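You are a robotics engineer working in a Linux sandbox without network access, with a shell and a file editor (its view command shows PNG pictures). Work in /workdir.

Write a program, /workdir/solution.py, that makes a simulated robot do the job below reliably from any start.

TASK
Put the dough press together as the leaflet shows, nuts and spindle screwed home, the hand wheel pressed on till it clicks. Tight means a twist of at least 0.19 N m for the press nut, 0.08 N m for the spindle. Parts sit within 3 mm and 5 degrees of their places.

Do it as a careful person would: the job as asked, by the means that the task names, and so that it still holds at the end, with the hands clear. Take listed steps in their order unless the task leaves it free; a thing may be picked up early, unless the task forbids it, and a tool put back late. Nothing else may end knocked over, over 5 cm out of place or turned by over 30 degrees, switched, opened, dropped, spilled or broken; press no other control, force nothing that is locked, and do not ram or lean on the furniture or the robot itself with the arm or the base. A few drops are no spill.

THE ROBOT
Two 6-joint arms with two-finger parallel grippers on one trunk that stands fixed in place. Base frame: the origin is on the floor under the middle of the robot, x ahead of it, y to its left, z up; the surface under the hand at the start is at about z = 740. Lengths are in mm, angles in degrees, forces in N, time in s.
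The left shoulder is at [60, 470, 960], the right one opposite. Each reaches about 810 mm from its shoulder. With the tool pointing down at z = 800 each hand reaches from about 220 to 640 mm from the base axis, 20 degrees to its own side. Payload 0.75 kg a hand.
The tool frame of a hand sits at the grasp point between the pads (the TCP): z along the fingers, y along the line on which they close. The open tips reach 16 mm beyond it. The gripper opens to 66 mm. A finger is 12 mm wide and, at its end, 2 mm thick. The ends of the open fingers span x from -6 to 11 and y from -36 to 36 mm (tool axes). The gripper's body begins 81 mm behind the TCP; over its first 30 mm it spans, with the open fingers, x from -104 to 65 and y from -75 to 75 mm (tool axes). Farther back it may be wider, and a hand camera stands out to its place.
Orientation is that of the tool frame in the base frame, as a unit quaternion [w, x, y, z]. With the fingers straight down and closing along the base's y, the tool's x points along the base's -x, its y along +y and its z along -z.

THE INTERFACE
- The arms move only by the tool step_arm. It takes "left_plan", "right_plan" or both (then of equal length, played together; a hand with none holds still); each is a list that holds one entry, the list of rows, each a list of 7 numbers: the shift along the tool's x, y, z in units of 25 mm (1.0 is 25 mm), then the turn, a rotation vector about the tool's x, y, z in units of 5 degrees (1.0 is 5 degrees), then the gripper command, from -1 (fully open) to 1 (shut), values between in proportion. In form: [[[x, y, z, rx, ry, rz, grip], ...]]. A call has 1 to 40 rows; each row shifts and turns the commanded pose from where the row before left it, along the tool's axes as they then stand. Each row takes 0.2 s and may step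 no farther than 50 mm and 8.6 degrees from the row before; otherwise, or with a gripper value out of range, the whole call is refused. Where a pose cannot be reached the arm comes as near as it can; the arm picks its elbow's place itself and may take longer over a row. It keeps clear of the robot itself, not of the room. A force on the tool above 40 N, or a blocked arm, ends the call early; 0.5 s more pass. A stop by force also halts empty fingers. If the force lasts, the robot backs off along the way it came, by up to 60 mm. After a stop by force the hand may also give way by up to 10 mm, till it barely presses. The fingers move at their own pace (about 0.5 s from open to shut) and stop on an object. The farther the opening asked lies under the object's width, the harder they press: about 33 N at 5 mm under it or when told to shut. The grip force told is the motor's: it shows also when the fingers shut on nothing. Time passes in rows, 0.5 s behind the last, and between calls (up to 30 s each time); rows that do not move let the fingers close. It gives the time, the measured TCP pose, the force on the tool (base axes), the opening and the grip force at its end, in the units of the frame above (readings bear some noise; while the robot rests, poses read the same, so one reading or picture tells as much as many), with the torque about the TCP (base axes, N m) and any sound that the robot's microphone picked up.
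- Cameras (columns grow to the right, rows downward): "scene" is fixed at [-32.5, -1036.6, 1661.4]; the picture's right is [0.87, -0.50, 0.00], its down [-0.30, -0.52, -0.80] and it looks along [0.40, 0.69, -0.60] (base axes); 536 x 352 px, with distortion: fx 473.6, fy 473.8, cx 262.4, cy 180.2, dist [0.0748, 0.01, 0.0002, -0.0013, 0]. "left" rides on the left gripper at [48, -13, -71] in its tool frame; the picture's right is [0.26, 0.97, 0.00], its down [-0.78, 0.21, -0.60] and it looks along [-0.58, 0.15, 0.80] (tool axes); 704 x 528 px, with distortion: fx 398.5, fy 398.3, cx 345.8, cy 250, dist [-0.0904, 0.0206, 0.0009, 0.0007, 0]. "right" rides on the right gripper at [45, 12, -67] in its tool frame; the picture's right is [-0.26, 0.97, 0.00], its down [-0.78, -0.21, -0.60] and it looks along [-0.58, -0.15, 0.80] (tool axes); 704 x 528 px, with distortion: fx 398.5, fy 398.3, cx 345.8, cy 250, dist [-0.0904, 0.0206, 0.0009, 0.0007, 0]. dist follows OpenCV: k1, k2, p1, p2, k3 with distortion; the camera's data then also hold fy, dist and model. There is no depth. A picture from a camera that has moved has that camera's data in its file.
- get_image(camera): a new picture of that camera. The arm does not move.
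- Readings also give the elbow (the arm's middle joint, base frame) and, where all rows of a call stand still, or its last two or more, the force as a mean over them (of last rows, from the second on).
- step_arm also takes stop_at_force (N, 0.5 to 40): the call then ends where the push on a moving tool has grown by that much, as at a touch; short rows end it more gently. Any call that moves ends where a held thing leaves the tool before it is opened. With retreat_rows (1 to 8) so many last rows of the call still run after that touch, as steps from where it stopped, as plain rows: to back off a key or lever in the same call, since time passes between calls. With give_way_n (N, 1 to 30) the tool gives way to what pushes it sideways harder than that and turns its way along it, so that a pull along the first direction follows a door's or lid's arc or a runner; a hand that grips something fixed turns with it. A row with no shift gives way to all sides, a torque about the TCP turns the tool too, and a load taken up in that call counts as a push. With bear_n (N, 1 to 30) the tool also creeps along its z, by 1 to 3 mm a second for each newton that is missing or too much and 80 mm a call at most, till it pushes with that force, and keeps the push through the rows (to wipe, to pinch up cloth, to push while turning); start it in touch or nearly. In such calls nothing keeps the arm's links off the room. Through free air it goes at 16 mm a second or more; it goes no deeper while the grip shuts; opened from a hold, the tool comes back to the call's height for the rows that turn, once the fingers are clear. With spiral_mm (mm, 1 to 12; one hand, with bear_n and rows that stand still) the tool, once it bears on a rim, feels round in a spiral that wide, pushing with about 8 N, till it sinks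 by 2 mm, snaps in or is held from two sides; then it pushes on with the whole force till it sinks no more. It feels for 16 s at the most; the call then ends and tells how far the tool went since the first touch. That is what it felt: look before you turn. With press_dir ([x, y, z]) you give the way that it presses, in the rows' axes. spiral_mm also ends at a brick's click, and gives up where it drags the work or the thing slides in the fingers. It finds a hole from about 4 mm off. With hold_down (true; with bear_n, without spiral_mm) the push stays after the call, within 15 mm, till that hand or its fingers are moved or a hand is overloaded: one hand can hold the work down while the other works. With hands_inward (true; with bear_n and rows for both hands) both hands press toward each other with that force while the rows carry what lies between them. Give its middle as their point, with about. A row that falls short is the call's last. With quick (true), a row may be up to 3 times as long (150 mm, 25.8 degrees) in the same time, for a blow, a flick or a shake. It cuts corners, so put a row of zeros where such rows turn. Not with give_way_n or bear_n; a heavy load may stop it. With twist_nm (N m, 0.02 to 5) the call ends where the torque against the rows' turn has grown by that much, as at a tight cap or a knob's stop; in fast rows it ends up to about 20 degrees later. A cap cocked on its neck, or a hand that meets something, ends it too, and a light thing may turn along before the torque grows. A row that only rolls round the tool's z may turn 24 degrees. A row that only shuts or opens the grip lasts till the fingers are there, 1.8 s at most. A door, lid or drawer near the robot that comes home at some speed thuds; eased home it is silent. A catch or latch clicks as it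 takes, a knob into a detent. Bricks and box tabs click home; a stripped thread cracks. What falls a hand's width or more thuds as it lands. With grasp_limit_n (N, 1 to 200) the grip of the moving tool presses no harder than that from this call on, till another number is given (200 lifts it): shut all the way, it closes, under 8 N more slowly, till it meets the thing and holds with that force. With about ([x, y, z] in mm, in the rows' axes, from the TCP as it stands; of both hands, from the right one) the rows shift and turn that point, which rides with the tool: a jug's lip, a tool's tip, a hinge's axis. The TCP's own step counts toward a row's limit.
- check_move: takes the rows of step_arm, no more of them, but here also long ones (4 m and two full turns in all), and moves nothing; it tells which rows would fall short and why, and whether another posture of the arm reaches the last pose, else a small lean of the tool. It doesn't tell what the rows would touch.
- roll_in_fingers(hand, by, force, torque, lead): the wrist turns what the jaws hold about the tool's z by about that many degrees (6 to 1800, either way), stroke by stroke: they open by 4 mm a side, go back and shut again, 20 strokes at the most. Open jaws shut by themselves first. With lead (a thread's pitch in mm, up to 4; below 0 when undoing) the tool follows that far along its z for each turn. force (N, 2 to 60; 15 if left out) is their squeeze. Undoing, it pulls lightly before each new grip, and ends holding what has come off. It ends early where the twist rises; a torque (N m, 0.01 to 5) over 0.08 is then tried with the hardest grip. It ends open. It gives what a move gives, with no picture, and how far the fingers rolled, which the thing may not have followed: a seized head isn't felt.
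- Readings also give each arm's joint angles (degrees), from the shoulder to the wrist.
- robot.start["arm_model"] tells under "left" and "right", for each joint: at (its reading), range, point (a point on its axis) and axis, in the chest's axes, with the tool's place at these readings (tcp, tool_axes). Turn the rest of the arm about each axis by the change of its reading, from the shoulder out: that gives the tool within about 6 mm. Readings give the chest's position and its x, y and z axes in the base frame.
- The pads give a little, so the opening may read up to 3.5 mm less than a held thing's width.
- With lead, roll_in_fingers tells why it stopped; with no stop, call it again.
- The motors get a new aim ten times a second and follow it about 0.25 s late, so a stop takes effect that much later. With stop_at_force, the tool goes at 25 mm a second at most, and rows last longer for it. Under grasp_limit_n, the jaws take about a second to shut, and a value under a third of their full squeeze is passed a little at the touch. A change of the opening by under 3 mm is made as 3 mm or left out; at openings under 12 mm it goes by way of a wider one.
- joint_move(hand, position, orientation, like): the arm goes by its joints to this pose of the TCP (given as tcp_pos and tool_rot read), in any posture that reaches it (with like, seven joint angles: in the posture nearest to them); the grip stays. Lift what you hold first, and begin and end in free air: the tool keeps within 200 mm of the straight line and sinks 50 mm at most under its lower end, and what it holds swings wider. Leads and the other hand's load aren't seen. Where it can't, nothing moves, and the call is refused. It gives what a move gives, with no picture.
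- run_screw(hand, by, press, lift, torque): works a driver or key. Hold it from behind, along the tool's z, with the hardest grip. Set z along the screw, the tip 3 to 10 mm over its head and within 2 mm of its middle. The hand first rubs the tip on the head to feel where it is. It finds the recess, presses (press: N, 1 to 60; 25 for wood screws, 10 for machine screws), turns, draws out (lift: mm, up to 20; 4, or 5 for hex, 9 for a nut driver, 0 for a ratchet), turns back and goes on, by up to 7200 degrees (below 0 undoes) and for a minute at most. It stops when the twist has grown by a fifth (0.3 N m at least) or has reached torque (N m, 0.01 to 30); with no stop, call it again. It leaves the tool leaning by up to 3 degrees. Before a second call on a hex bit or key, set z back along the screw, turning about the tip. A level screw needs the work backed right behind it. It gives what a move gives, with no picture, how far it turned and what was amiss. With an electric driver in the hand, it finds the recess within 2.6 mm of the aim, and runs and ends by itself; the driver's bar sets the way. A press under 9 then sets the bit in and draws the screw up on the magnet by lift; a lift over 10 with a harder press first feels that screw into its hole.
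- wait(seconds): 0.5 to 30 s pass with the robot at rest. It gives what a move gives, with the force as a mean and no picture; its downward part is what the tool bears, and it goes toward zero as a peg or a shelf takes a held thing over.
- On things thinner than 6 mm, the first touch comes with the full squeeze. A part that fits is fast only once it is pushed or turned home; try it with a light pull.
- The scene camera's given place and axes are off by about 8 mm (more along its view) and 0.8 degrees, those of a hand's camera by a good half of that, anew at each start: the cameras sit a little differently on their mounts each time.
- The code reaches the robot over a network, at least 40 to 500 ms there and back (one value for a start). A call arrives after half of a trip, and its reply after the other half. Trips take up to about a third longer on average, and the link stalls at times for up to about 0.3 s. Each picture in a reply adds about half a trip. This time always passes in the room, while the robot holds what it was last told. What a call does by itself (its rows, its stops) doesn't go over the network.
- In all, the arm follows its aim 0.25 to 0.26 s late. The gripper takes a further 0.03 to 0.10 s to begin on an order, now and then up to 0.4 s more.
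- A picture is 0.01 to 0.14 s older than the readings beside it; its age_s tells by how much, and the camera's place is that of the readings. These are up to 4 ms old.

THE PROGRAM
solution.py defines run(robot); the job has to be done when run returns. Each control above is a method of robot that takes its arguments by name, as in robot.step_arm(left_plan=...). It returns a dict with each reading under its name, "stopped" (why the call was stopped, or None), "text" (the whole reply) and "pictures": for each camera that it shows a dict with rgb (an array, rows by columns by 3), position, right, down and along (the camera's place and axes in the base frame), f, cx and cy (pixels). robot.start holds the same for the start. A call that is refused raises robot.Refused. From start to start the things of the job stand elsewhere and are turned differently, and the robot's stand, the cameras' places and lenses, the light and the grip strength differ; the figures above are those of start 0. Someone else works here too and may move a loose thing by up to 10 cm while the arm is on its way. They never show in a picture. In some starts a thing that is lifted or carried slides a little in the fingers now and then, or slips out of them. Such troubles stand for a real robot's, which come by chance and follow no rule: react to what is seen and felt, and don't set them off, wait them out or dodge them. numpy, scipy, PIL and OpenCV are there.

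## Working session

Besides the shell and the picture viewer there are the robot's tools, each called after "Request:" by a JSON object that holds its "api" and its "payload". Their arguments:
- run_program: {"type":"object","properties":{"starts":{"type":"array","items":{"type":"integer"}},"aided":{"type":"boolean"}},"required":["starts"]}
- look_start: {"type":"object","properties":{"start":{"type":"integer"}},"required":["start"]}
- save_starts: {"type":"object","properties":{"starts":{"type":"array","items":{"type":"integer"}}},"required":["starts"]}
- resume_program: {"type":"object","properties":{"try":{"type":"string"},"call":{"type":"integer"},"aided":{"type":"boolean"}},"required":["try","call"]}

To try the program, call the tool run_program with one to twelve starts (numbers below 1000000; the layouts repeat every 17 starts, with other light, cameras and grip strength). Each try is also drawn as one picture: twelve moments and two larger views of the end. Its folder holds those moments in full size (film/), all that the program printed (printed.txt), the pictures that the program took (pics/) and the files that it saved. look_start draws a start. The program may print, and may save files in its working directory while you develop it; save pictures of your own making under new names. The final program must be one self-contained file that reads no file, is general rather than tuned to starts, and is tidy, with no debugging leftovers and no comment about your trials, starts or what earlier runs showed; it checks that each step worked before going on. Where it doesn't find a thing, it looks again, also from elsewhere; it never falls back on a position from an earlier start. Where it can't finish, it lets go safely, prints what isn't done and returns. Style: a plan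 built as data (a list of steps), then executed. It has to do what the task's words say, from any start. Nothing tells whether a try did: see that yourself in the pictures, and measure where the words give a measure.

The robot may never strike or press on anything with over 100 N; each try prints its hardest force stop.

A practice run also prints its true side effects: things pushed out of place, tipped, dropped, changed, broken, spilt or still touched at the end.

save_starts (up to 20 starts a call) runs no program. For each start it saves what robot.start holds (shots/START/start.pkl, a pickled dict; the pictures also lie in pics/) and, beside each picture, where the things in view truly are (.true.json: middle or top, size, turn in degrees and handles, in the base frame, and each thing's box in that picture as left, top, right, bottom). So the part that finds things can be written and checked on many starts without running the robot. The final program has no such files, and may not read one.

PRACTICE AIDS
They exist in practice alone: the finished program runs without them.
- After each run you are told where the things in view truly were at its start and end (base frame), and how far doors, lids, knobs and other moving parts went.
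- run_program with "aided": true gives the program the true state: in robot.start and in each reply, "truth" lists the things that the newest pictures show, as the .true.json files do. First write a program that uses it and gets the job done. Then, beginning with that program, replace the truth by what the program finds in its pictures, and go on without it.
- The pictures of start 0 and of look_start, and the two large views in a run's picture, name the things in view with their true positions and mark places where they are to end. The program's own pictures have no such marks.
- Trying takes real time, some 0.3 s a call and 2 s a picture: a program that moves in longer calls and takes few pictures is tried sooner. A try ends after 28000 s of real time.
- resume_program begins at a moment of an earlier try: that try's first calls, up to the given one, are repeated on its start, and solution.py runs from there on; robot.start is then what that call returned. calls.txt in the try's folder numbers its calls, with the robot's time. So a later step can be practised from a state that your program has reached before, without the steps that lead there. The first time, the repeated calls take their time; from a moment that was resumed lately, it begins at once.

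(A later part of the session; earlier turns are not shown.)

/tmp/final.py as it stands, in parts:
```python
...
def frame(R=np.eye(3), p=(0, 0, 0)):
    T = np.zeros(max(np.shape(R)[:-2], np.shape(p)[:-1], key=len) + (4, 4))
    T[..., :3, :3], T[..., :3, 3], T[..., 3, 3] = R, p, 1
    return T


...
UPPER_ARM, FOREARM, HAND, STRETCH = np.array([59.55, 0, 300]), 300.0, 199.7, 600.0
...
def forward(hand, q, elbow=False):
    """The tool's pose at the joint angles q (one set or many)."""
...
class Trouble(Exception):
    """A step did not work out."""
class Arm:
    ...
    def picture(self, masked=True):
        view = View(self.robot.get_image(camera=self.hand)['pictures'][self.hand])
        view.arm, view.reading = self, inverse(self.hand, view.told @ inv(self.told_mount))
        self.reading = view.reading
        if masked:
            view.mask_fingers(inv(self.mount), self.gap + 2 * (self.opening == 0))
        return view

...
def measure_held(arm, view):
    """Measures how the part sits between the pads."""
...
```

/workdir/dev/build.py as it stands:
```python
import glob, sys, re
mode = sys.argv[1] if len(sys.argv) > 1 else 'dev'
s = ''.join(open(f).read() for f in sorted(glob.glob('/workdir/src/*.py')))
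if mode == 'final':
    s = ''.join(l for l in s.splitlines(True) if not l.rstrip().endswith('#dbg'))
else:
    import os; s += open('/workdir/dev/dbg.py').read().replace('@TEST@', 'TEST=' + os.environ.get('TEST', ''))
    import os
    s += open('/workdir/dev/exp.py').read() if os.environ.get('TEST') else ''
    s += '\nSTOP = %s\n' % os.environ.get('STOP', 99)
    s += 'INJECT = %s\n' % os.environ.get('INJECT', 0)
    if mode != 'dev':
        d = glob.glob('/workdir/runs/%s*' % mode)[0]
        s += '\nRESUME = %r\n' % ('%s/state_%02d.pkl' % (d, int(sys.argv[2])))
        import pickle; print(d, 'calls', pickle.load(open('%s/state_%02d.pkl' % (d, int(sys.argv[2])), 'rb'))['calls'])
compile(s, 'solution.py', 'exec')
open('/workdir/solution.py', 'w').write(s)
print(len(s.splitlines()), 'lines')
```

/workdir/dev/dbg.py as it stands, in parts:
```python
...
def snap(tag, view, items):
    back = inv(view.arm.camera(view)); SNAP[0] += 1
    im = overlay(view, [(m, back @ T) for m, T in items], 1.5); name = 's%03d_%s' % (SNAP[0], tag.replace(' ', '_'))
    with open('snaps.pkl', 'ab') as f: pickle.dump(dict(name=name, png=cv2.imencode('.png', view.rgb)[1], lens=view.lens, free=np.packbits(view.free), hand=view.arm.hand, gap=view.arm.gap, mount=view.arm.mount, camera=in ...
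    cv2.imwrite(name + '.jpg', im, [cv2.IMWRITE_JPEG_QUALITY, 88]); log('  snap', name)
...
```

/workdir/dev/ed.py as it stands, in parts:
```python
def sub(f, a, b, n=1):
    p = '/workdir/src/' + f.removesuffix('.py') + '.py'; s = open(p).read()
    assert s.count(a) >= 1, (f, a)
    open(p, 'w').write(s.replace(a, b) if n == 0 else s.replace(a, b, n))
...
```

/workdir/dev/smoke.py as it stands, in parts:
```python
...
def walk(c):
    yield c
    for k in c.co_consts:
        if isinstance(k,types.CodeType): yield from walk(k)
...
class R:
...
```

```bash
cd /workdir; cat src/80_stand.py src/65_grips.py | grep -v "#dbg$"
```

```text
# ---------------------------------------------------------------- sliding the stand within reach

POST_HOLD, TRAILER, NEAR_ENOUGH = Hold(14, 94, (4, 0)), 110.0, 24
PLATE_RIM = np.array([(x, y) for x in (-75, -25, 25, 75) for y in (-80, -27, 27, 80) if abs(x) == 75 or abs(y) == 80], float)
Pull = namedtuple('Pull', 'hand side path places cost')


def flat(places, points):
    """Where points of the stand lie when it is at the places (x, y, yaw)."""
    spun = np.exp(1j * np.radians(places[..., 2:])) * (np.asarray(points, float) @ (1, 1j))
    return np.stack([spun.real, spun.imag], -1) + places[..., None, :2]


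def shortfall(places):
    """By how much the hands miss the comfortable reach to the seats when the stand is at the places."""
    P = flat(places, [(0, POST_Y), (0, RING_Y), (POST_X, POST_Y), (-POST_X, POST_Y)])
    left, right = (norm(P - SHOULDER[hand][:2], axis=-1) for hand in SIDE)
    return (np.maximum(left[..., 0] - 558, 0) + 0.15 * np.maximum(left[..., 1] - 540, 0)
            + 2 * np.maximum(right[..., 2:].max(-1) - 545, 0))


def trail(place, side, paths):
    """The stand's places while one post follows each of the paths; it swings round like a trailer."""
    post, yaw, places = np.array([side * POST_X, POST_Y]), np.full(len(paths), place[2]), []
    for k in range(paths.shape[1]):
        step = paths[:, k] - paths[:, max(k - 1, 0)]
        yaw = yaw + np.degrees(norm(step, axis=1) * np.sin(np.radians(yaw + heading((0, 5) - post) - heading(step))) / TRAILER)
        places.append(np.c_[paths[:, k] - flat(np.c_[0 * step, yaw], [post])[:, 0], yaw])
    return np.stack(places, 1)


def plate_distance(places, points):
    """How near the points come to the plate while it goes through the places."""
    d = (np.asarray(points, float) @ (1, 1j) - places[..., :1] - 1j * places[..., 1:2]) * np.exp(-1j * np.radians(places[..., 2:]))
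    return combine(abs(d.real) - 75, abs(d.imag) - 80).min(-2)


def pulls(bench, place):
    """The pulls that can begin with the stand at this place.  An arm is strong only toward its shoulder."""
    loose = [part.middle[:2] for part in bench.parts.values() if part.pose is not None and part.seat is None]
    options, (aside, length) = [], grid((-26, -14, 0, 14, 26), (20, 40, 60, 80, 105, 130, 160)).T
    for hand in SIDE:
        for side in (-1, 1):
            start, other = flat(place, [(side * POST_X, POST_Y), (-side * POST_X, POST_Y)])
            inward = SHOULDER[hand][:2] - start
            if norm(inward) > 780 or abs(wrap(heading(inward) - heading(other - start))) < 20:
                continue
            paths = start + np.linspace(0, 1, 9)[:, None] * (Rz(heading(inward) + aside)[:, :2, 0] * length[:, None])[:, None]
            places = trail(place, side, paths)
            rim = flat(places, PLATE_RIM)
            room = rim[..., 0].min((1, 2)) - ROBOT_FRONT - 8
            for tray in (tray for tray in bench.trays if tray.pose is not None):
                inside = (rim - tray.pose[:2, 3]) @ tray.pose[:2, :2]
                gaps = combine(abs(inside[..., 0]) - 140, abs(inside[..., 1]) - 125).min(2)
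                corners = plate_distance(places, apply(tray.pose, grid((-137, 137), (-122, 122), [0]))[:, :2]).min(1)
                room = np.minimum(room, np.minimum(gaps.min(1), corners) + max(0, 8 - gaps[0, 0]))
            cost = 14 + 2 * np.maximum(8 - room, 0) + (aside / 8) ** 2 + 0.02 * length
            if loose:
                cost += 12 * (plate_distance(places, loose) < 35).sum(1)
            options += [Pull(hand, side, *one) for one in zip(paths, places, cost)]
    return options


def pull_poses(pull):
    """The tool's poses along the pull, or None if the hand can't do it.  Held askew, a pad pushes the post along."""
    for skew, pitch in grid((45, -45, 35, -35, 20, -20, 0), (38, 32, 44, 26, 50, 56, 62, 20)):
        tools = pointing(pull.hand, np.c_[pull.path, np.full(len(pull.path), TABLE + POST_HOLD.height)], pitch)
        tools[:, :3, :3] = Rz(skew) @ tools[:, :3, :3]
        tools, balls = tools @ shift(-POST_HOLD.pad[0], 0, -POST_HOLD.pad[1]), hand_balls(pull.hand, 36)
        if min(slack(inverse(pull.hand, tools)).min(), slack(inverse(pull.hand, shift(z=90) @ tools[0])) + 8) > 2 and \
                (STAND.distance(apply(inv(on_table(*pull.places.T)) @ tools, balls[:, :3])) - balls[:, 3] + 0.1 * balls[:, 2]).min() > 4:
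            return tools
    return None


def plan_slide(bench):
    """The first pull of the best series of pulls, and the tool's poses for it."""
    def worth(series):
        short = shortfall(series[-1].places[-1])
        return sum(pull.cost for pull in series) + short + 14 * (short > NEAR_ENOUGH - 8)

    beam, done = [[]], []
    for _ in range(5):
        longer = [series + [pull] for series in beam
                  for pull in pulls(bench, series[-1].places[-1] if series else bench.gauge.state[24:])]
        beam = list(islice((series for series in sorted(longer, key=worth) if pull_poses(series[-1]) is not None), 16))
        done += beam
    if not done:
        raise Trouble('no hand can slide the stand')
    best = min(done, key=worth)
    return best, pull_poses(best[0])


def slide(bench, pull, tools, sure):
    """Takes the stand by a post and leads that post through the tool's poses.  sure: it was seen just now to stand still."""
    arm, post, start = bench.arms[pull.hand], shift(pull.side * POST_X, POST_Y), bench.gauge.stand
    arm.opening = 36
    bench.go(arm, shift(z=90) @ tools[0])
    for rise in (40, 0):
        seen = bench.see_stand(arm.picture())
        if seen is None and not sure:
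            return
        off = shift(*((bench.gauge.stand if seen is None else seen) @ post - start @ post)[:3, 3])
        arm.glide(shift(z=rise) @ off @ tools[0], 0.2)
    arm.creep(off @ tools[0], (0,), 4)
    arm.set_opening(0)
    pads, track = (POST_HOLD.pad[0], 0, POST_HOLD.pad[1]), [pull.path[0]]
    first, rest, lead = apply(arm.pose, pads)[:2], arm.command - arm.q, np.zeros(6)
    goals = inverse(arm.hand, off @ tools[2::2] if norm(pull.path[-1] - pull.path[0]) < 70 else off @ tools[1:])
    for k, q in enumerate([*goals, *[goals[-1]] * 3]):
        if not 8 < arm.gap < 17 or k >= len(goals) and norm(arm.miss(off @ tools[-1])[:2]) < 8:
            break
        free = arm.send(np.linspace(arm.command, q + rest + lead, 6)[1:])
        track.append(apply(arm.pose, pads)[:2] - first + track[0])
        if not free:
            break
        lead = np.clip(lead + 0.6 * (q - arm.q), -5 - (q - arm.q), 5 - (q - arm.q))
    if not arm.lost:
        arm.send(np.linspace(arm.command, arm.q + rest, 6)[1:])
    arm.set_opening(36)
    arm.glide(shift(z=95) @ arm.pose, 0.25, free=False)
    fine = np.vstack([*[np.linspace(a, b, 4, endpoint=False) for a, b in zip(track, track[1:])], track[-1]])
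    bench.gauge.move_stand(trail(pull.places[0], pull.side, fine[None])[0, -1], 15)


def clear_way(bench, places):
    """Moves the parts aside that lie on the table where the stand is to pass."""
    def swept(spots, room):
        return plate_distance(places, spots) < room

    for part in bench.parts.values():
        for _ in range(5):
            if part.seat is None and part.pose is None:
                bench.look_for(part)
            if part.seat is None and bench.off_trays(part.middle[None, :2])[0] > -10 and \
                    swept([part.middle[:2]], part.shape.radius + 22)[0]:
                move_aside(bench, part, (300, 300 * SIDE[part.hand]), avoid=swept)


def bring_stand_near(bench):
    """Slides the stand to where both hands reach all its seats from above."""
    last = np.zeros(2)
    for count in range(20):
        if shortfall(bench.gauge.state[24:]) < NEAR_ENOUGH + max(0, 3 * (count - 4)):
            return
        series, tools = plan_slide(bench)
        clear_way(bench, np.vstack([pull.places for pull in series]))
        still, last = norm(bench.gauge.state[24:26] - last) < 8, bench.gauge.state[24:26].copy()
        slide(bench, series[0], tools, still)
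        arm = bench.arms[series[0].hand]
        find_stand(bench, arm, 50)
        bench.see_stand(bench.look(arm, apply(bench.gauge.stand, (0, 0, 50)), *STAND_VIEWS[1]))
    raise Trouble('the stand is not within reach')


# ---------------------------------------------------------------- choosing grips

Grip = namedtuple('Grip', 'score arm hold tool')
NONE = -100.0


def grips(hold, turns):
    """The tool's poses in the part's frame, by tilt and turn."""
    return frame(Rz(turns)[None] @ Ry(hold.tilts)[:, None] @ DOWN, (0, 0, hold.height)) @ shift(-hold.pad[0], 0, -hold.pad[1])


def rate(bench, arm, part, pose, hold, tools, spare=1, taking=False):
    """How good each of the tool's poses is to come down on, to take the part at this pose or to put it there."""
    balls, solids, floor = hand_balls(arm.hand, hold.opening), bench.solids(part), part.shape.lowest(pose) - 4
    tools, score = pose @ tools, np.full(tools.shape[:-2], NONE)
    joints = np.minimum(slack(inverse(arm.hand, tools)), slack(inverse(arm.hand, shift(z=35) @ tools)))
    ok = (joints > 3 * spare - 1.5) & (lean(tools) > 107)
    ok[ok] = (part.shape.distance(apply(inv(pose) @ tools[ok], balls[:, :3])) - balls[:, 3]).min(-1, initial=9) > -1.5
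    if taking or floor < TRAY_FLOOR:
        balls = np.vstack([hand_balls(arm.hand, hold.width)[:24], balls])
    else:
        balls, floor = balls[balls[:, 2] < 8], TABLE - 5
    if ok.any():
        room = np.min([bench.clearance(shift(z=rise) @ tools[ok], balls, solids, floor) for rise in (0, 25, 55)], 0)
        body = (apply(tools[ok], balls[-14:, :3])[..., 2] - balls[-14:, 3]).min(1) - floor - 7
        room, roll = np.minimum(room, body), inverse(arm.hand, tools[ok])[:, 5]
        worth = 0.3 * np.minimum(joints[ok], 10) + 0.8 * np.minimum(room, 8) - 0.04 * (180 - lean(tools[ok])) - 0.012 * abs(roll)
        score[ok] = np.where(room > 2 * spare - 1.5, worth, NONE)
    return score


def takings(bench, part, pose, holds, spare=1):
    """For each arm and hold, how good each grip is to take the part at this pose.  Holds that have failed count less."""
    failed = [held for place, held in part.misses]
    return [(arm, hold, rate(bench, arm, part, pose, hold, grips(hold, hold.turns), spare, True) - 2 * rank - 4 * failed.count(hold[:2]))
            for arm in bench.arms.values() for rank, hold in enumerate(holds)]


def best_grip(bench, part, ways, goal, turns, spare=1):
    """The best of the ways to take the part such that it can be put at goal, turned by one of turns."""
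    best = Grip(NONE, None, None, None)
    for arm, hold, taking in ways:
        some = taking.max(1) > NONE
        if some.any():
            ends, which = np.unique((hold.turns[:, None] + turns) % 360, return_inverse=True)
            putting = rate(bench, arm, part, goal, hold, grips(hold, ends)[some], spare)[:, which.reshape(len(hold.turns), -1)].max(2)
            score = np.where(np.minimum(taking[some], putting) > NONE, taking[some] + putting, NONE)
            if score.max() > best.score:
                best = Grip(score.max(), arm, hold, grips(hold, hold.turns)[some][np.unravel_index(score.argmax(), score.shape)])
    return best
```

```bash
cd /workdir/dev; python - <<'E'
from ed import sub
import os
print(os.getcwd())
print(open('ed.py').read())
E
cd /workdir; grep -n ":= " src/*.py | cut -c1-170; python -m pyflakes --version 2>&1 | head -1; python - <<'E'
import ast,re
src=open('/tmp/final.py').read()
tree=ast.parse(src)
# unused module-level names, methods and locals
names=re.findall(r'[A-Za-z_]\w*',src)
from collections import Counter
c=Counter(names)
for n in ast.walk(tree):
    if isinstance(n,(ast.FunctionDef,ast.ClassDef)) and c[n.name]<2 and not n.name.startswith('__'): print('unused def',n.name)
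    if isinstance(n,ast.FunctionDef):
        st={x.id for x in ast.walk(n) if isinstance(x,ast.Name) and isinstance(x.ctx,ast.Store)}|{a.arg for a in n.args.args}
        ld={x.id for x in ast.walk(n) if isinstance(x,ast.Name) and isinstance(x.ctx,ast.Load)}
        u=st-ld-{'_','self'}
        if u: print('unused local',n.name,u)
for n in tree.body:
    if isinstance(n,ast.Assign):
        for x in ast.walk(n.targets[0]):
            if isinstance(x,ast.Name) and c[x.id]<2: print('unused const',x.id)
attrs=Counter(x.attr for x in ast.walk(tree) if isinstance(x,ast.Attribute) and isinstance(x.ctx,ast.Load))
for a in {x.attr for x in ast.walk(tree) if isinstance(x,ast.Attribute) and isinstance(x.ctx,ast.Store)}:
    if not attrs[a]: print('unused attr',a)
print(len(src.splitlines()),'lines; longest',max(map(len,src.splitlines())))
E
grep -n -i "open(\|pickle\|truth\|dbg\|log(\|snap(\|import \|start [0-9]\|trial\|earlier run" /tmp/final.py | cut -c1-150; grep -n "elbow" /tmp/final.py | cut -c1-140
```

```text
/workdir/dev
def sub(f, a, b, n=1):
    p = '/workdir/src/' + f.removesuffix('.py') + '.py'; s = open(p).read()
    assert s.count(a) >= 1, (f, a)
    open(p, 'w').write(s.replace(a, b) if n == 0 else s.replace(a, b, n))
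def cut(f, a, b, new):
    p = '/workdir/src/' + f.removesuffix('.py') + '.py'; s = open(p).read()
    i = s.index(a); j = len(s) if b is None else s.index(b, i)
    open(p, 'w').write(s[:i] + new + s[j:])

src/75_carry.py:183:            measure_held(taker, view := taker.picture())
src/90_plan.py:68:    while (steps := undone(bench, done)) and failures[steps[0][0]] < (1 if bench.is_late else TRIES):
python3.13: No module named pyflakes
unused local takings {'place'}
unused local sides {'eye'}
unused local sides {'eye'}
unused local crossed {'grow', 'D'}
2293 lines; longest 142
6:from collections import Counter, namedtuple
7:from contextlib import suppress
8:from functools import cached_property
9:from itertools import islice
11:import cv2
12:import numpy as np
431:        self.tone = cv2.GaussianBlur(np.log(self.rgb.astype(np.float32) + 20), (0, 0), 0.7)
509:        smooth = cv2.GaussianBlur(np.log(self.rgb + np.float32(0.6 * self.white)), (0, 0), 1.1)
534:        r, g, b = cv2.split(np.log(cv2.GaussianBlur(self.rgb.astype(np.float32), (0, 0), 0.8) / np.float32(self.white) + 0.06))
1023:    return sighting.merit + 0.4 * np.log(sighting.seen + 1)
119:def forward(hand, q, elbow=False):
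127:    return (T, middle) if elbow else T
137:    at_elbow = np.degrees(np.arccos(np.clip((d * d - upper ** 2 - FOREARM ** 2) / (2 * upper * FOREARM), -1, 1)))
139:    q2 = at_elbow + bend
```

```bash
cd /workdir; cat src/30_view.py src/50_gauge.py | grep -v "#dbg$"
```

```text
# ---------------------------------------------------------------- pictures

Edges = namedtuple('Edges', 'points pixels normals weights')
Match = namedtuple('Match', 'pose quality seen information')


def sample(image, pixels):
    where = pixels.reshape(len(pixels), -1, 2).astype(np.float32)
    found = cv2.remap(image, where, None, cv2.INTER_LINEAR, borderMode=cv2.BORDER_REPLICATE)
    return found.reshape(*pixels.shape[:-1], -1)


def ramp(x, zero, one):
    return np.clip((x - zero) / (one - zero), 0, 1)


class View:
    """One picture with its lens.  Poses that go in and out of its methods are in the camera's frame."""

    def __init__(self, picture):
        self.rgb = np.ascontiguousarray(picture['rgb'])
        self.lens = [float(k) for k in (picture['f'], picture.get('fy', picture['f']), picture['cx'], picture['cy'],
                                        *picture.get('dist', np.zeros(5)))]
        u, _, v = np.linalg.svd(np.c_[picture['right'], picture['down'], picture['along']])
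        self.told = frame(u @ v, picture['position'])
        self.tone = cv2.GaussianBlur(np.log(self.rgb.astype(np.float32) + 20), (0, 0), 0.7)
        self.white = max(np.percentile(self.rgb[::4, ::4, 1], 90), 60)
        self.free = np.zeros(self.rgb.shape[:2], bool)
        self.free[5:-5, 5:-5] = True

    def project(self, P):
        depth = np.maximum(P[..., 2], 1e-3)
        x, y = P[..., 0] / depth, P[..., 1] / depth
        fx, fy, cx, cy, k1, k2, p1, p2, k3 = self.lens
        r2 = np.minimum(x * x + y * y, 3)
        gain = 1 + r2 * (k1 + r2 * (k2 + r2 * k3)) + 2 * (p1 * y + p2 * x)
        return np.stack([(x * gain + p2 * r2) * fx + cx, (y * gain + p1 * r2) * fy + cy], -1)

    def cells(self, pixels):
        """Row and column of each pixel, and whether the picture shows the room there."""
        rows, columns = (np.clip(pixels[..., 1 - k] + 0.5, 0, self.free.shape[k] - 1).astype(np.int32) for k in (0, 1))
        return rows, columns, self.free[rows, columns]

    def mask_fingers(self, tool, opening):
        mask = np.zeros(self.free.shape, np.uint8)
        for side in (-1, 1):
            corners = [(x, side * (opening / 2 + y), s[0]) for s in FINGER[:5] for x in s[1:3] for y in s[3:]]
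            P = apply(tool, corners)
            P[:, 2] = np.maximum(P[:, 2], 8)
            cv2.fillConvexPoly(mask, cv2.convexHull(self.project(P).astype(np.int32)), 1)
        self.free &= cv2.dilate(mask, np.ones((5, 5))) == 0

    def edges(self, shape, T, others=(), masked=True):
        """Where the shape's edges would show at the pose T, with others (shape, pose) in the way."""
        eye = inv(T)[:3, 3]
        points, steps = shape.outline(eye)
        P = apply(T, points)
        pixels = self.project(P)
        ok = (P[:, 2] > 15) & (self.cells(pixels)[2] | (not masked))
        ok[ok] = ~shape.hides(points[ok], eye, -0.15)
        for other, pose in others:
            back = inv(pose)
            ok[ok] = ~other.hides(apply(back, P[ok]), back[:3, 3], -0.15)
        along = self.project(apply(T, points[ok] + 0.1 * steps[ok])) - pixels[ok]
        length = np.maximum(norm(along, axis=1), 1e-9)
        return Edges(points[ok], pixels[ok], np.c_[along[:, 1], -along[:, 0]] / length[:, None], np.minimum(length * 2.5, 1))

    def crossings(self, pixels, normals, reach):
        """How far along each normal the likeliest edge lies, and how strong it is."""
        s = np.arange(-reach - 1.5, reach + 1.6, 0.5)
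        line = pixels[:, None] + s[:, None] * normals[:, None]
        beside = np.c_[-normals[:, 1], normals[:, 0]][:, None]
        profile = sum(sample(self.tone, line + k * beside) for k in (-1.5, 0, 1.5)) / 3
        slope = np.sqrt(((profile[:, 2:] - profile[:, :-2]) ** 2).mean(2))
        before, here, after, s = slope[:, :-2], slope[:, 1:-1], slope[:, 2:], s[2:-2]
        score = ((here >= before) & (here > after) & (here > 0.012)) * here / (here + 0.06)
        score = score * np.exp(-0.5 * (s / (0.6 * reach + 0.3)) ** 2)
        best = np.arange(len(pixels)), score.argmax(1)
        fine = 0.25 * (before - after)[best] / np.minimum((before - 2 * here + after)[best], -1e-9)
        return np.where(score[best] > 0, s[best[1]] + fine, 0), np.where(score[best] > 0, here[best], 0)

    def fit(self, shape, T, doubt, others=(), reaches=(8, 6, 4, 3, 2, 2), prior=None):
        """Moves the shape from T onto the picture's edges; doubt is the covariance of the prior pose."""
        prior, hold = T if prior is None else prior, np.linalg.inv(doubt)
        for reach in reaches:
            e = self.edges(shape, T, others)
            if len(e.points) < 8:
                return Match(T, 0, 0, np.zeros((6, 6)))
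            offset, strength = self.crossings(e.pixels, e.normals, reach)
            aim = e.pixels + offset[:, None] * e.normals
            J = ((self.project(apply(T @ PROBES, e.points)) - e.pixels) * e.normals).sum(2).T / PROBE
            trust = e.weights * strength / (strength + 0.06) / (0.6 + 0.35 * reach) ** 2
            for width in (1, 0.7, 0.5, 0.5, None):
                miss = ((aim - self.project(apply(T, e.points))) * e.normals).sum(1)
                weighted = J.T * trust / (1 + (miss / (width or 0.5) / (0.45 * reach + 0.2)) ** 2)
                if width:
                    T = T @ nudge(np.linalg.solve(weighted @ J + hold, weighted @ miss - hold @ between(prior, T)))
        met = np.minimum(strength / 0.04, 1) * np.exp(-0.5 * (miss / 0.8) ** 2)
        return Match(T, float(met @ e.weights / (e.weights.sum() + 4)), float(e.weights.sum()), weighted @ J)

    @cached_property
    def edge_map(self):
        """For eight directions, how far each pixel is from an edge that runs that way, and how dense such edges lie."""
        smooth = cv2.GaussianBlur(np.log(self.rgb + np.float32(0.6 * self.white)), (0, 0), 1.1)
        gx, gy = cv2.Sobel(smooth, cv2.CV_32F, 1, 0) / 8, cv2.Sobel(smooth, cv2.CV_32F, 0, 1) / 8
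        xx, yy, xy = (cv2.transform(g, np.full((1, 3), 1 / 3)) for g in (gx * gx, gy * gy, gx * gy))
        angle, size = 0.5 * np.arctan2(2 * xy, xx - yy), np.sqrt(xx + yy) * 2e4
        least = max(140, 3 * np.median(size[::4, ::4]))
        thin = cv2.Canny((size * np.cos(angle)).astype(np.int16), (size * np.sin(angle)).astype(np.int16), least, 2 * least,
                         L2gradient=True)
        where, layers = np.nonzero((thin > 0) & self.free), np.zeros((8, *thin.shape), np.uint8)
        for k in range(8):
            layers[k][where] = abs(wrap(angle[where] - k * np.pi / 8, np.pi)) < 0.3
        return (np.stack([np.minimum(cv2.distanceTransform(1 - layer, cv2.DIST_L2, 3), 99).astype(np.float16) for layer in layers]),
                np.stack([cv2.boxFilter(layer, cv2.CV_32F, (41, 41)).astype(np.float16) for layer in layers]))

    @cached_property
    def busy(self):
        return cv2.blur(self.edge_map[1].sum(0, np.float32), (21, 21))

    def lookup(self, points, poses):
        """The cells of the points at each of the poses."""
        P = poses[:, :3].astype(np.float32) @ np.c_[points, np.ones(len(points))].T.astype(np.float32)
        return self.cells(self.project(np.moveaxis(P, 1, 2)))

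    @cached_property
    def paints(self):
        """How much each pixel looks like each of the things' finishes."""
        r, g, b = cv2.split(np.log(cv2.GaussianBlur(self.rgb.astype(np.float32), (0, 0), 0.8) / np.float32(self.white) + 0.06))
        light, red, yellow, blue = (r + g + b) / 3, r - g, (r + g) / 2 - b, b - r
        grain = cv2.dilate(light, np.ones((5, 5))) - cv2.erode(light, np.ones((5, 5)))
        return {'gold': ramp(yellow, 0.45, 0.75) * ramp(red, 0.65, 0.45), 'red': ramp(red, 0.35, 0.6), 'blue': ramp(blue, 0.3, 0.55),
                'black': ramp(light, -0.6, -0.9) * ramp(abs(blue), 0.45, 0.25),
                'white': ramp(light, -0.8, -0.45) * ramp(abs(yellow), 0.45, 0.3),
                'steel': ramp(blue, 0.6, 0.3) * ramp(red, 0.3, 0.1) * np.maximum(ramp(light, -0.3, -0.55), ramp(grain, 0.15, 0.35))}

    def painted(self, shape, T, poses, others=()):
        """At each of the poses, the share of the shape that has its finish, and the share of its surroundings."""
        eye, shares = inv(T)[:3, 3], []
        around = shape.shell[~shape.hides(shape.shell * 1.5 - eye / 2, eye, 1)]
        for points in (shape.core, around):
            for other, pose in others:
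                points = points[~other.hides(apply(inv(pose) @ T, points), inv(pose)[:3, 3], 0)]
            rows, columns, free = self.lookup(points[:70], poses)
            shares.append((self.paints[shape.finish][rows, columns] * free).sum(1) / (free.sum(1) + 3))
        return shares

    def scan(self, shape, T, poses, width, others=(), most=70):
        """How well the shape meets the picture at each of the poses, which all look much like T."""
        e = self.edges(shape, T, others, masked=False)
        if len(e.points) < 12:
            return np.zeros(len(poses))
        sums = np.cumsum(e.weights)
        some = np.searchsorted(sums, np.linspace(0, sums[-1], most, endpoint=False))
        rows, columns, free = self.lookup(e.points[some], poses)
        cell = np.round(heading(e.normals[some]) / 22.5).astype(int) % 8 * self.free.size + rows * self.free.shape[1] + columns
        far, dense = (layers.take(cell).astype(np.float32) for layers in self.edge_map)
        near = np.exp(-0.5 * np.minimum(far / width, 6) ** 2) - 0.8 * (1 - np.exp(-2.5 * width * dense))
        score = (near * free).sum(1) / (free.sum(1) + 0.15 * most)
        if shape.finish:
            inside, outside = self.painted(shape, T, poses, others)
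            score += inside - 0.7 * outside
        return score

    def locate(self, shape, T, doubt, others=(), start=None):
        """Like fit, but first feels its way through all that the doubt leaves open."""
        dice, middle, cloud = np.random.default_rng(0), np.zeros(6) if start is None else between(T, start), doubt * 2
        points, hold = shape.lines[0][0][::4], np.linalg.inv(doubt)
        for _ in range(4 * (start is None)):
            draws = dice.multivariate_normal(middle, cloud, 900)
            poses = T @ nudge(draws)
            blur = np.sqrt(self.project(apply(poses[:60], points)).var(0).sum(1).mean())
            if blur < 3:
                break
            score = self.scan(shape, T @ nudge(middle), poses, float(np.clip(blur / 5, 1.5, 6)), others)
            best = draws[np.argsort(score - 0.004 * (draws @ hold * draws).sum(1))[-20:]]
            middle, cloud = best[-6:].mean(0), 1.5 * np.cov(best.T) + 0.1 * cloud
        return self.fit(shape, T @ nudge(middle), doubt, others, prior=T)


PROBE = 0.01
PROBES = nudge(PROBE * np.eye(6))


def spread(*sigmas):
    return np.diag(np.square(np.concatenate([np.atleast_1d(s) for s in sigmas])).astype(float))


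def carry(T):
    """Turns a small nudge of a frame into the same motion of the frame that lies at T in it."""
    R, (x, y, z) = T[:3, :3].T, np.radians(T[:3, 3])
    return np.block([[R, R @ np.array([[0, z, -y], [-z, 0, x], [y, -x, 0]])], [np.zeros((3, 3)), R]])


def grid(*axes):
    return np.stack(np.meshgrid(*axes, indexing='ij'), -1).reshape(-1, len(axes))


# ---------------------------------------------------------------- what the readings are off by

JOINT_DOUBT, MOUNT_DOUBT = (1, 0.45, 0.45, 3, 1.5, 3), (4, 4, 8, 0.5, 0.5, 0.5)
CAMERA_NOISE = spread([0.7] * 3, [0.2] * 3)


def on_table(x, y, yaw):
    return frame(Rz(yaw), np.stack([x, y, 0 * x + TABLE], -1))


class Gauge:
    """A Kalman filter over both arms' errors and the stand's place (x, y, yaw)."""

    def __init__(self, arms):
        self.state = np.zeros(27)
        self.doubt = spread(JOINT_DOUBT, MOUNT_DOUBT, JOINT_DOUBT, MOUNT_DOUBT, [30] * 3)
        self.share = {arm: slice(12 * k, 12 * k + 12) for k, arm in enumerate(arms)}
        for arm in arms:
            arm.error = self.state[self.share[arm]]

    @property
    def stand(self):
        return on_table(*self.state[24:])

    def move_stand(self, place, sigma):
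        self.state[24:] = place
        self.doubt[24:], self.doubt[:, 24:] = 0, 0
        self.doubt[24:, 24:] = spread(sigma, sigma, sigma / 2)

    def slope(self, predict, state):
        T = predict(state)
        return T, np.stack([between(T, predict(state + step)) for step in 0.01 * np.eye(len(state))], 1) / 0.01

    def expect(self, predict, noise):
        T, H = self.slope(predict, self.state)
        return T, H @ self.doubt @ H.T + noise

    def learn(self, predict, noise, match):
        noise, state = noise + 4 * np.linalg.inv(match.information + 1e-4 * np.eye(6)), self.state
        for _ in range(3):
            T, H = self.slope(predict, state)
            gain = self.doubt @ H.T @ np.linalg.inv(H @ self.doubt @ H.T + noise)
            state = self.state + gain @ (between(T, match.pose) + H @ (state - self.state))
        self.state[:] = state
        self.doubt -= gain @ H @ self.doubt

    def see_fingers(self, arm, views):
        """Learns how the camera sits from pictures of the empty fingers, given with their openings."""
        def predict(state):
            return inv(arm.told_mount @ nudge(state[self.share[arm]][6:]))

        T, noise = predict(self.state), spread([0.08] * 3, [0.03] * 3)
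        poses = frame(p=grid(np.arange(-15, 16, 1.5), np.arange(-15, 16, 1.5), np.arange(-27, 28, 3))) @ T
        T = poses[np.argmax(sum(view.scan(finger_outline(gap), T, poses, 5) for view, gap in views))]
        quality = []
        for view, gap in views:
            prior, doubt = self.expect(predict, noise)
            match = view.fit(finger_outline(gap), T, doubt, prior=prior)
            quality.append(match.quality)
            if match.quality > 0.4:
                self.learn(predict, noise, match)
                T = match.pose
        return np.median(quality) > 0.5

    def stand_model(self, view):
        def predict(state):
            return inv(view.arm.camera(view, state[self.share[view.arm]])) @ on_table(*state[24:])

        into = carry(predict(self.state))
        return predict, into @ CAMERA_NOISE @ into.T

    def loosen(self, sigma):
        """Allows for the stand having been shifted by about sigma."""
        self.doubt[24:, 24:] += spread(sigma, sigma, sigma / 2)

    def see_stand(self, view, shape, others):
        """The stand's pose in the view, if it shows about where it is thought to be."""
        (predict, noise), kept = self.stand_model(view), self.doubt.copy()
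        for sigma, least in ((0, 45), (4, 80), (12, 120)):
            self.loosen(sigma)
            T, doubt = self.expect(predict, noise)
            match = view.locate(shape, T, doubt, [(other, T @ pose) for other, pose in others])
            if match.quality > 0.53 and match.seen > least:
                self.learn(predict, noise, match)
                return match
        self.doubt = kept
        return None

    def find_stand(self, view, shape, others, middle, reach):
        """Searches the view for the stand within reach of middle."""
        back, kept = inv(view.arm.camera(view)), (self.state.copy(), self.doubt.copy())
        spots = middle + grid(*[np.arange(-reach, reach + 1, 11.0)] * 2)
        places = np.vstack([np.c_[spots, np.full(len(spots), yaw)] for yaw in range(0, 360, 12)])
        score = np.concatenate([view.scan(shape, back @ on_table(*middle, some[0, 2]), back @ on_table(*some.T), 5, most=60)
                                for some in np.split(places, 30)])
        found = []
        for _ in range(5):
            place = places[score.argmax()]
            score[(norm(places[:, :2] - place[:2], axis=1) < 25) & (abs(wrap(places[:, 2] - place[2])) < 25)] = -1
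            self.move_stand(place, 30)
            T, doubt = self.expect(*self.stand_model(view))
            hiding = [(other, T @ pose) for other, pose in others]
            start = view.locate(shape, T, spread([6] * 3, [3] * 3), hiding).pose
            found.append((view.locate(shape, T, doubt, [(other, start @ pose) for other, pose in others], start), place))
        match, place = max(found, key=lambda one: one[0].quality)
        if match.quality < 0.56 or match.seen < 120:
            self.state[:], self.doubt = kept
            return False
        self.move_stand(place, 100)
        self.learn(*self.stand_model(view), match)
        return True
```

```bash
cd /workdir; grep -n "elbow" dev/dbg.py dev/smoke.py dev/build.py | head; cd dev; python - <<'E'
from ed import sub
sub('10_math', "def forward(hand, q, elbow=False):", "def forward(hand, q):")
sub('10_math', """    T = frame(R, middle + fore[..., 2] * FOREARM + R[..., 2] * HAND)
    return (T, middle) if elbow else T
""", """    return frame(R, middle + fore[..., 2] * FOREARM + R[..., 2] * HAND)
""")
sub('40_arm', "        self.reading = view.reading\n", "        self.reading = view.reading\n        self.newest = view  #dbg\n")
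sub('75_carry', """    view = arm.picture()
    measure_held(arm, view)
    snap('held', view,""", """    measure_held(arm, arm.picture())
    snap('held', arm.newest,""")
sub('75_carry', """            measure_held(taker, view := taker.picture())
            snap('held', view,""", """            measure_held(taker, taker.picture())
            snap('held', taker.newest,""")
sub('65_grips', "failed = [held for place, held in part.misses]", "failed = [held for _, held in part.misses]")
sub('85_seat', """            part.seat = seat.place
            return
""", """            part.seat = seat.place
            print('The %s is home, with a twist of %.2f N m at the wrist.' % (part.name, max(twists)))
            return
""")
sub('85_seat', """        raise Trouble('the %s has not clicked' % part.name)""", """        raise Trouble('the %s has not clicked' % part.name)
    print('The %s has clicked on.' % part.name)""")
E
cd /workdir; cp -r src src_e39; python dev/build.py final; python dev/smoke.py 2>&1 | tail -4; diff /tmp/final.py solution.py; grep -c "#dbg" solution.py; cp solution.py /workdir/final_e39.py; md5sum solution.py
```

```text
2293 lines
unused: []
unused methods: []
Trying to check the hand cameras: the left camera does not show the fingers
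Not done: check the hand cameras; look over the left side; look over the right side; slide the stand within reach; look over the right side again; look over the left side again; lay the noodle die in the cradle; lay the ribbon die in its ring; set the barrel on the die; put the piston in the barrel; free the yoke if it is stuck; put the yoke on the studs; put its tray back if it was moved; screw the first nut home; screw the second nut home; screw the spindle home; press the hand wheel on
119c119
< def forward(hand, q, elbow=False):
---
> def forward(hand, q):
126,127c126
<     T = frame(R, middle + fore[..., 2] * FOREARM + R[..., 2] * HAND)
<     return (T, middle) if elbow else T
---
>     return frame(R, middle + fore[..., 2] * FOREARM + R[..., 2] * HAND)
1361c1360
<     failed = [held for place, held in part.misses]
---
>     failed = [held for _, held in part.misses]
1495,1496c1494
<     view = arm.picture()
<     measure_held(arm, view)
---
>     measure_held(arm, arm.picture())
1616c1614
<             measure_held(taker, view := taker.picture())
---
>             measure_held(taker, taker.picture())
2196a2195
>             print('The %s is home, with a twist of %.2f N m at the wrist.' % (part.name, max(twists)))
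2220a2220
>     print('The %s has clicked on.' % part.name)
0
8b104854f4ba83cfadd948cc6787887f  solution.py
```

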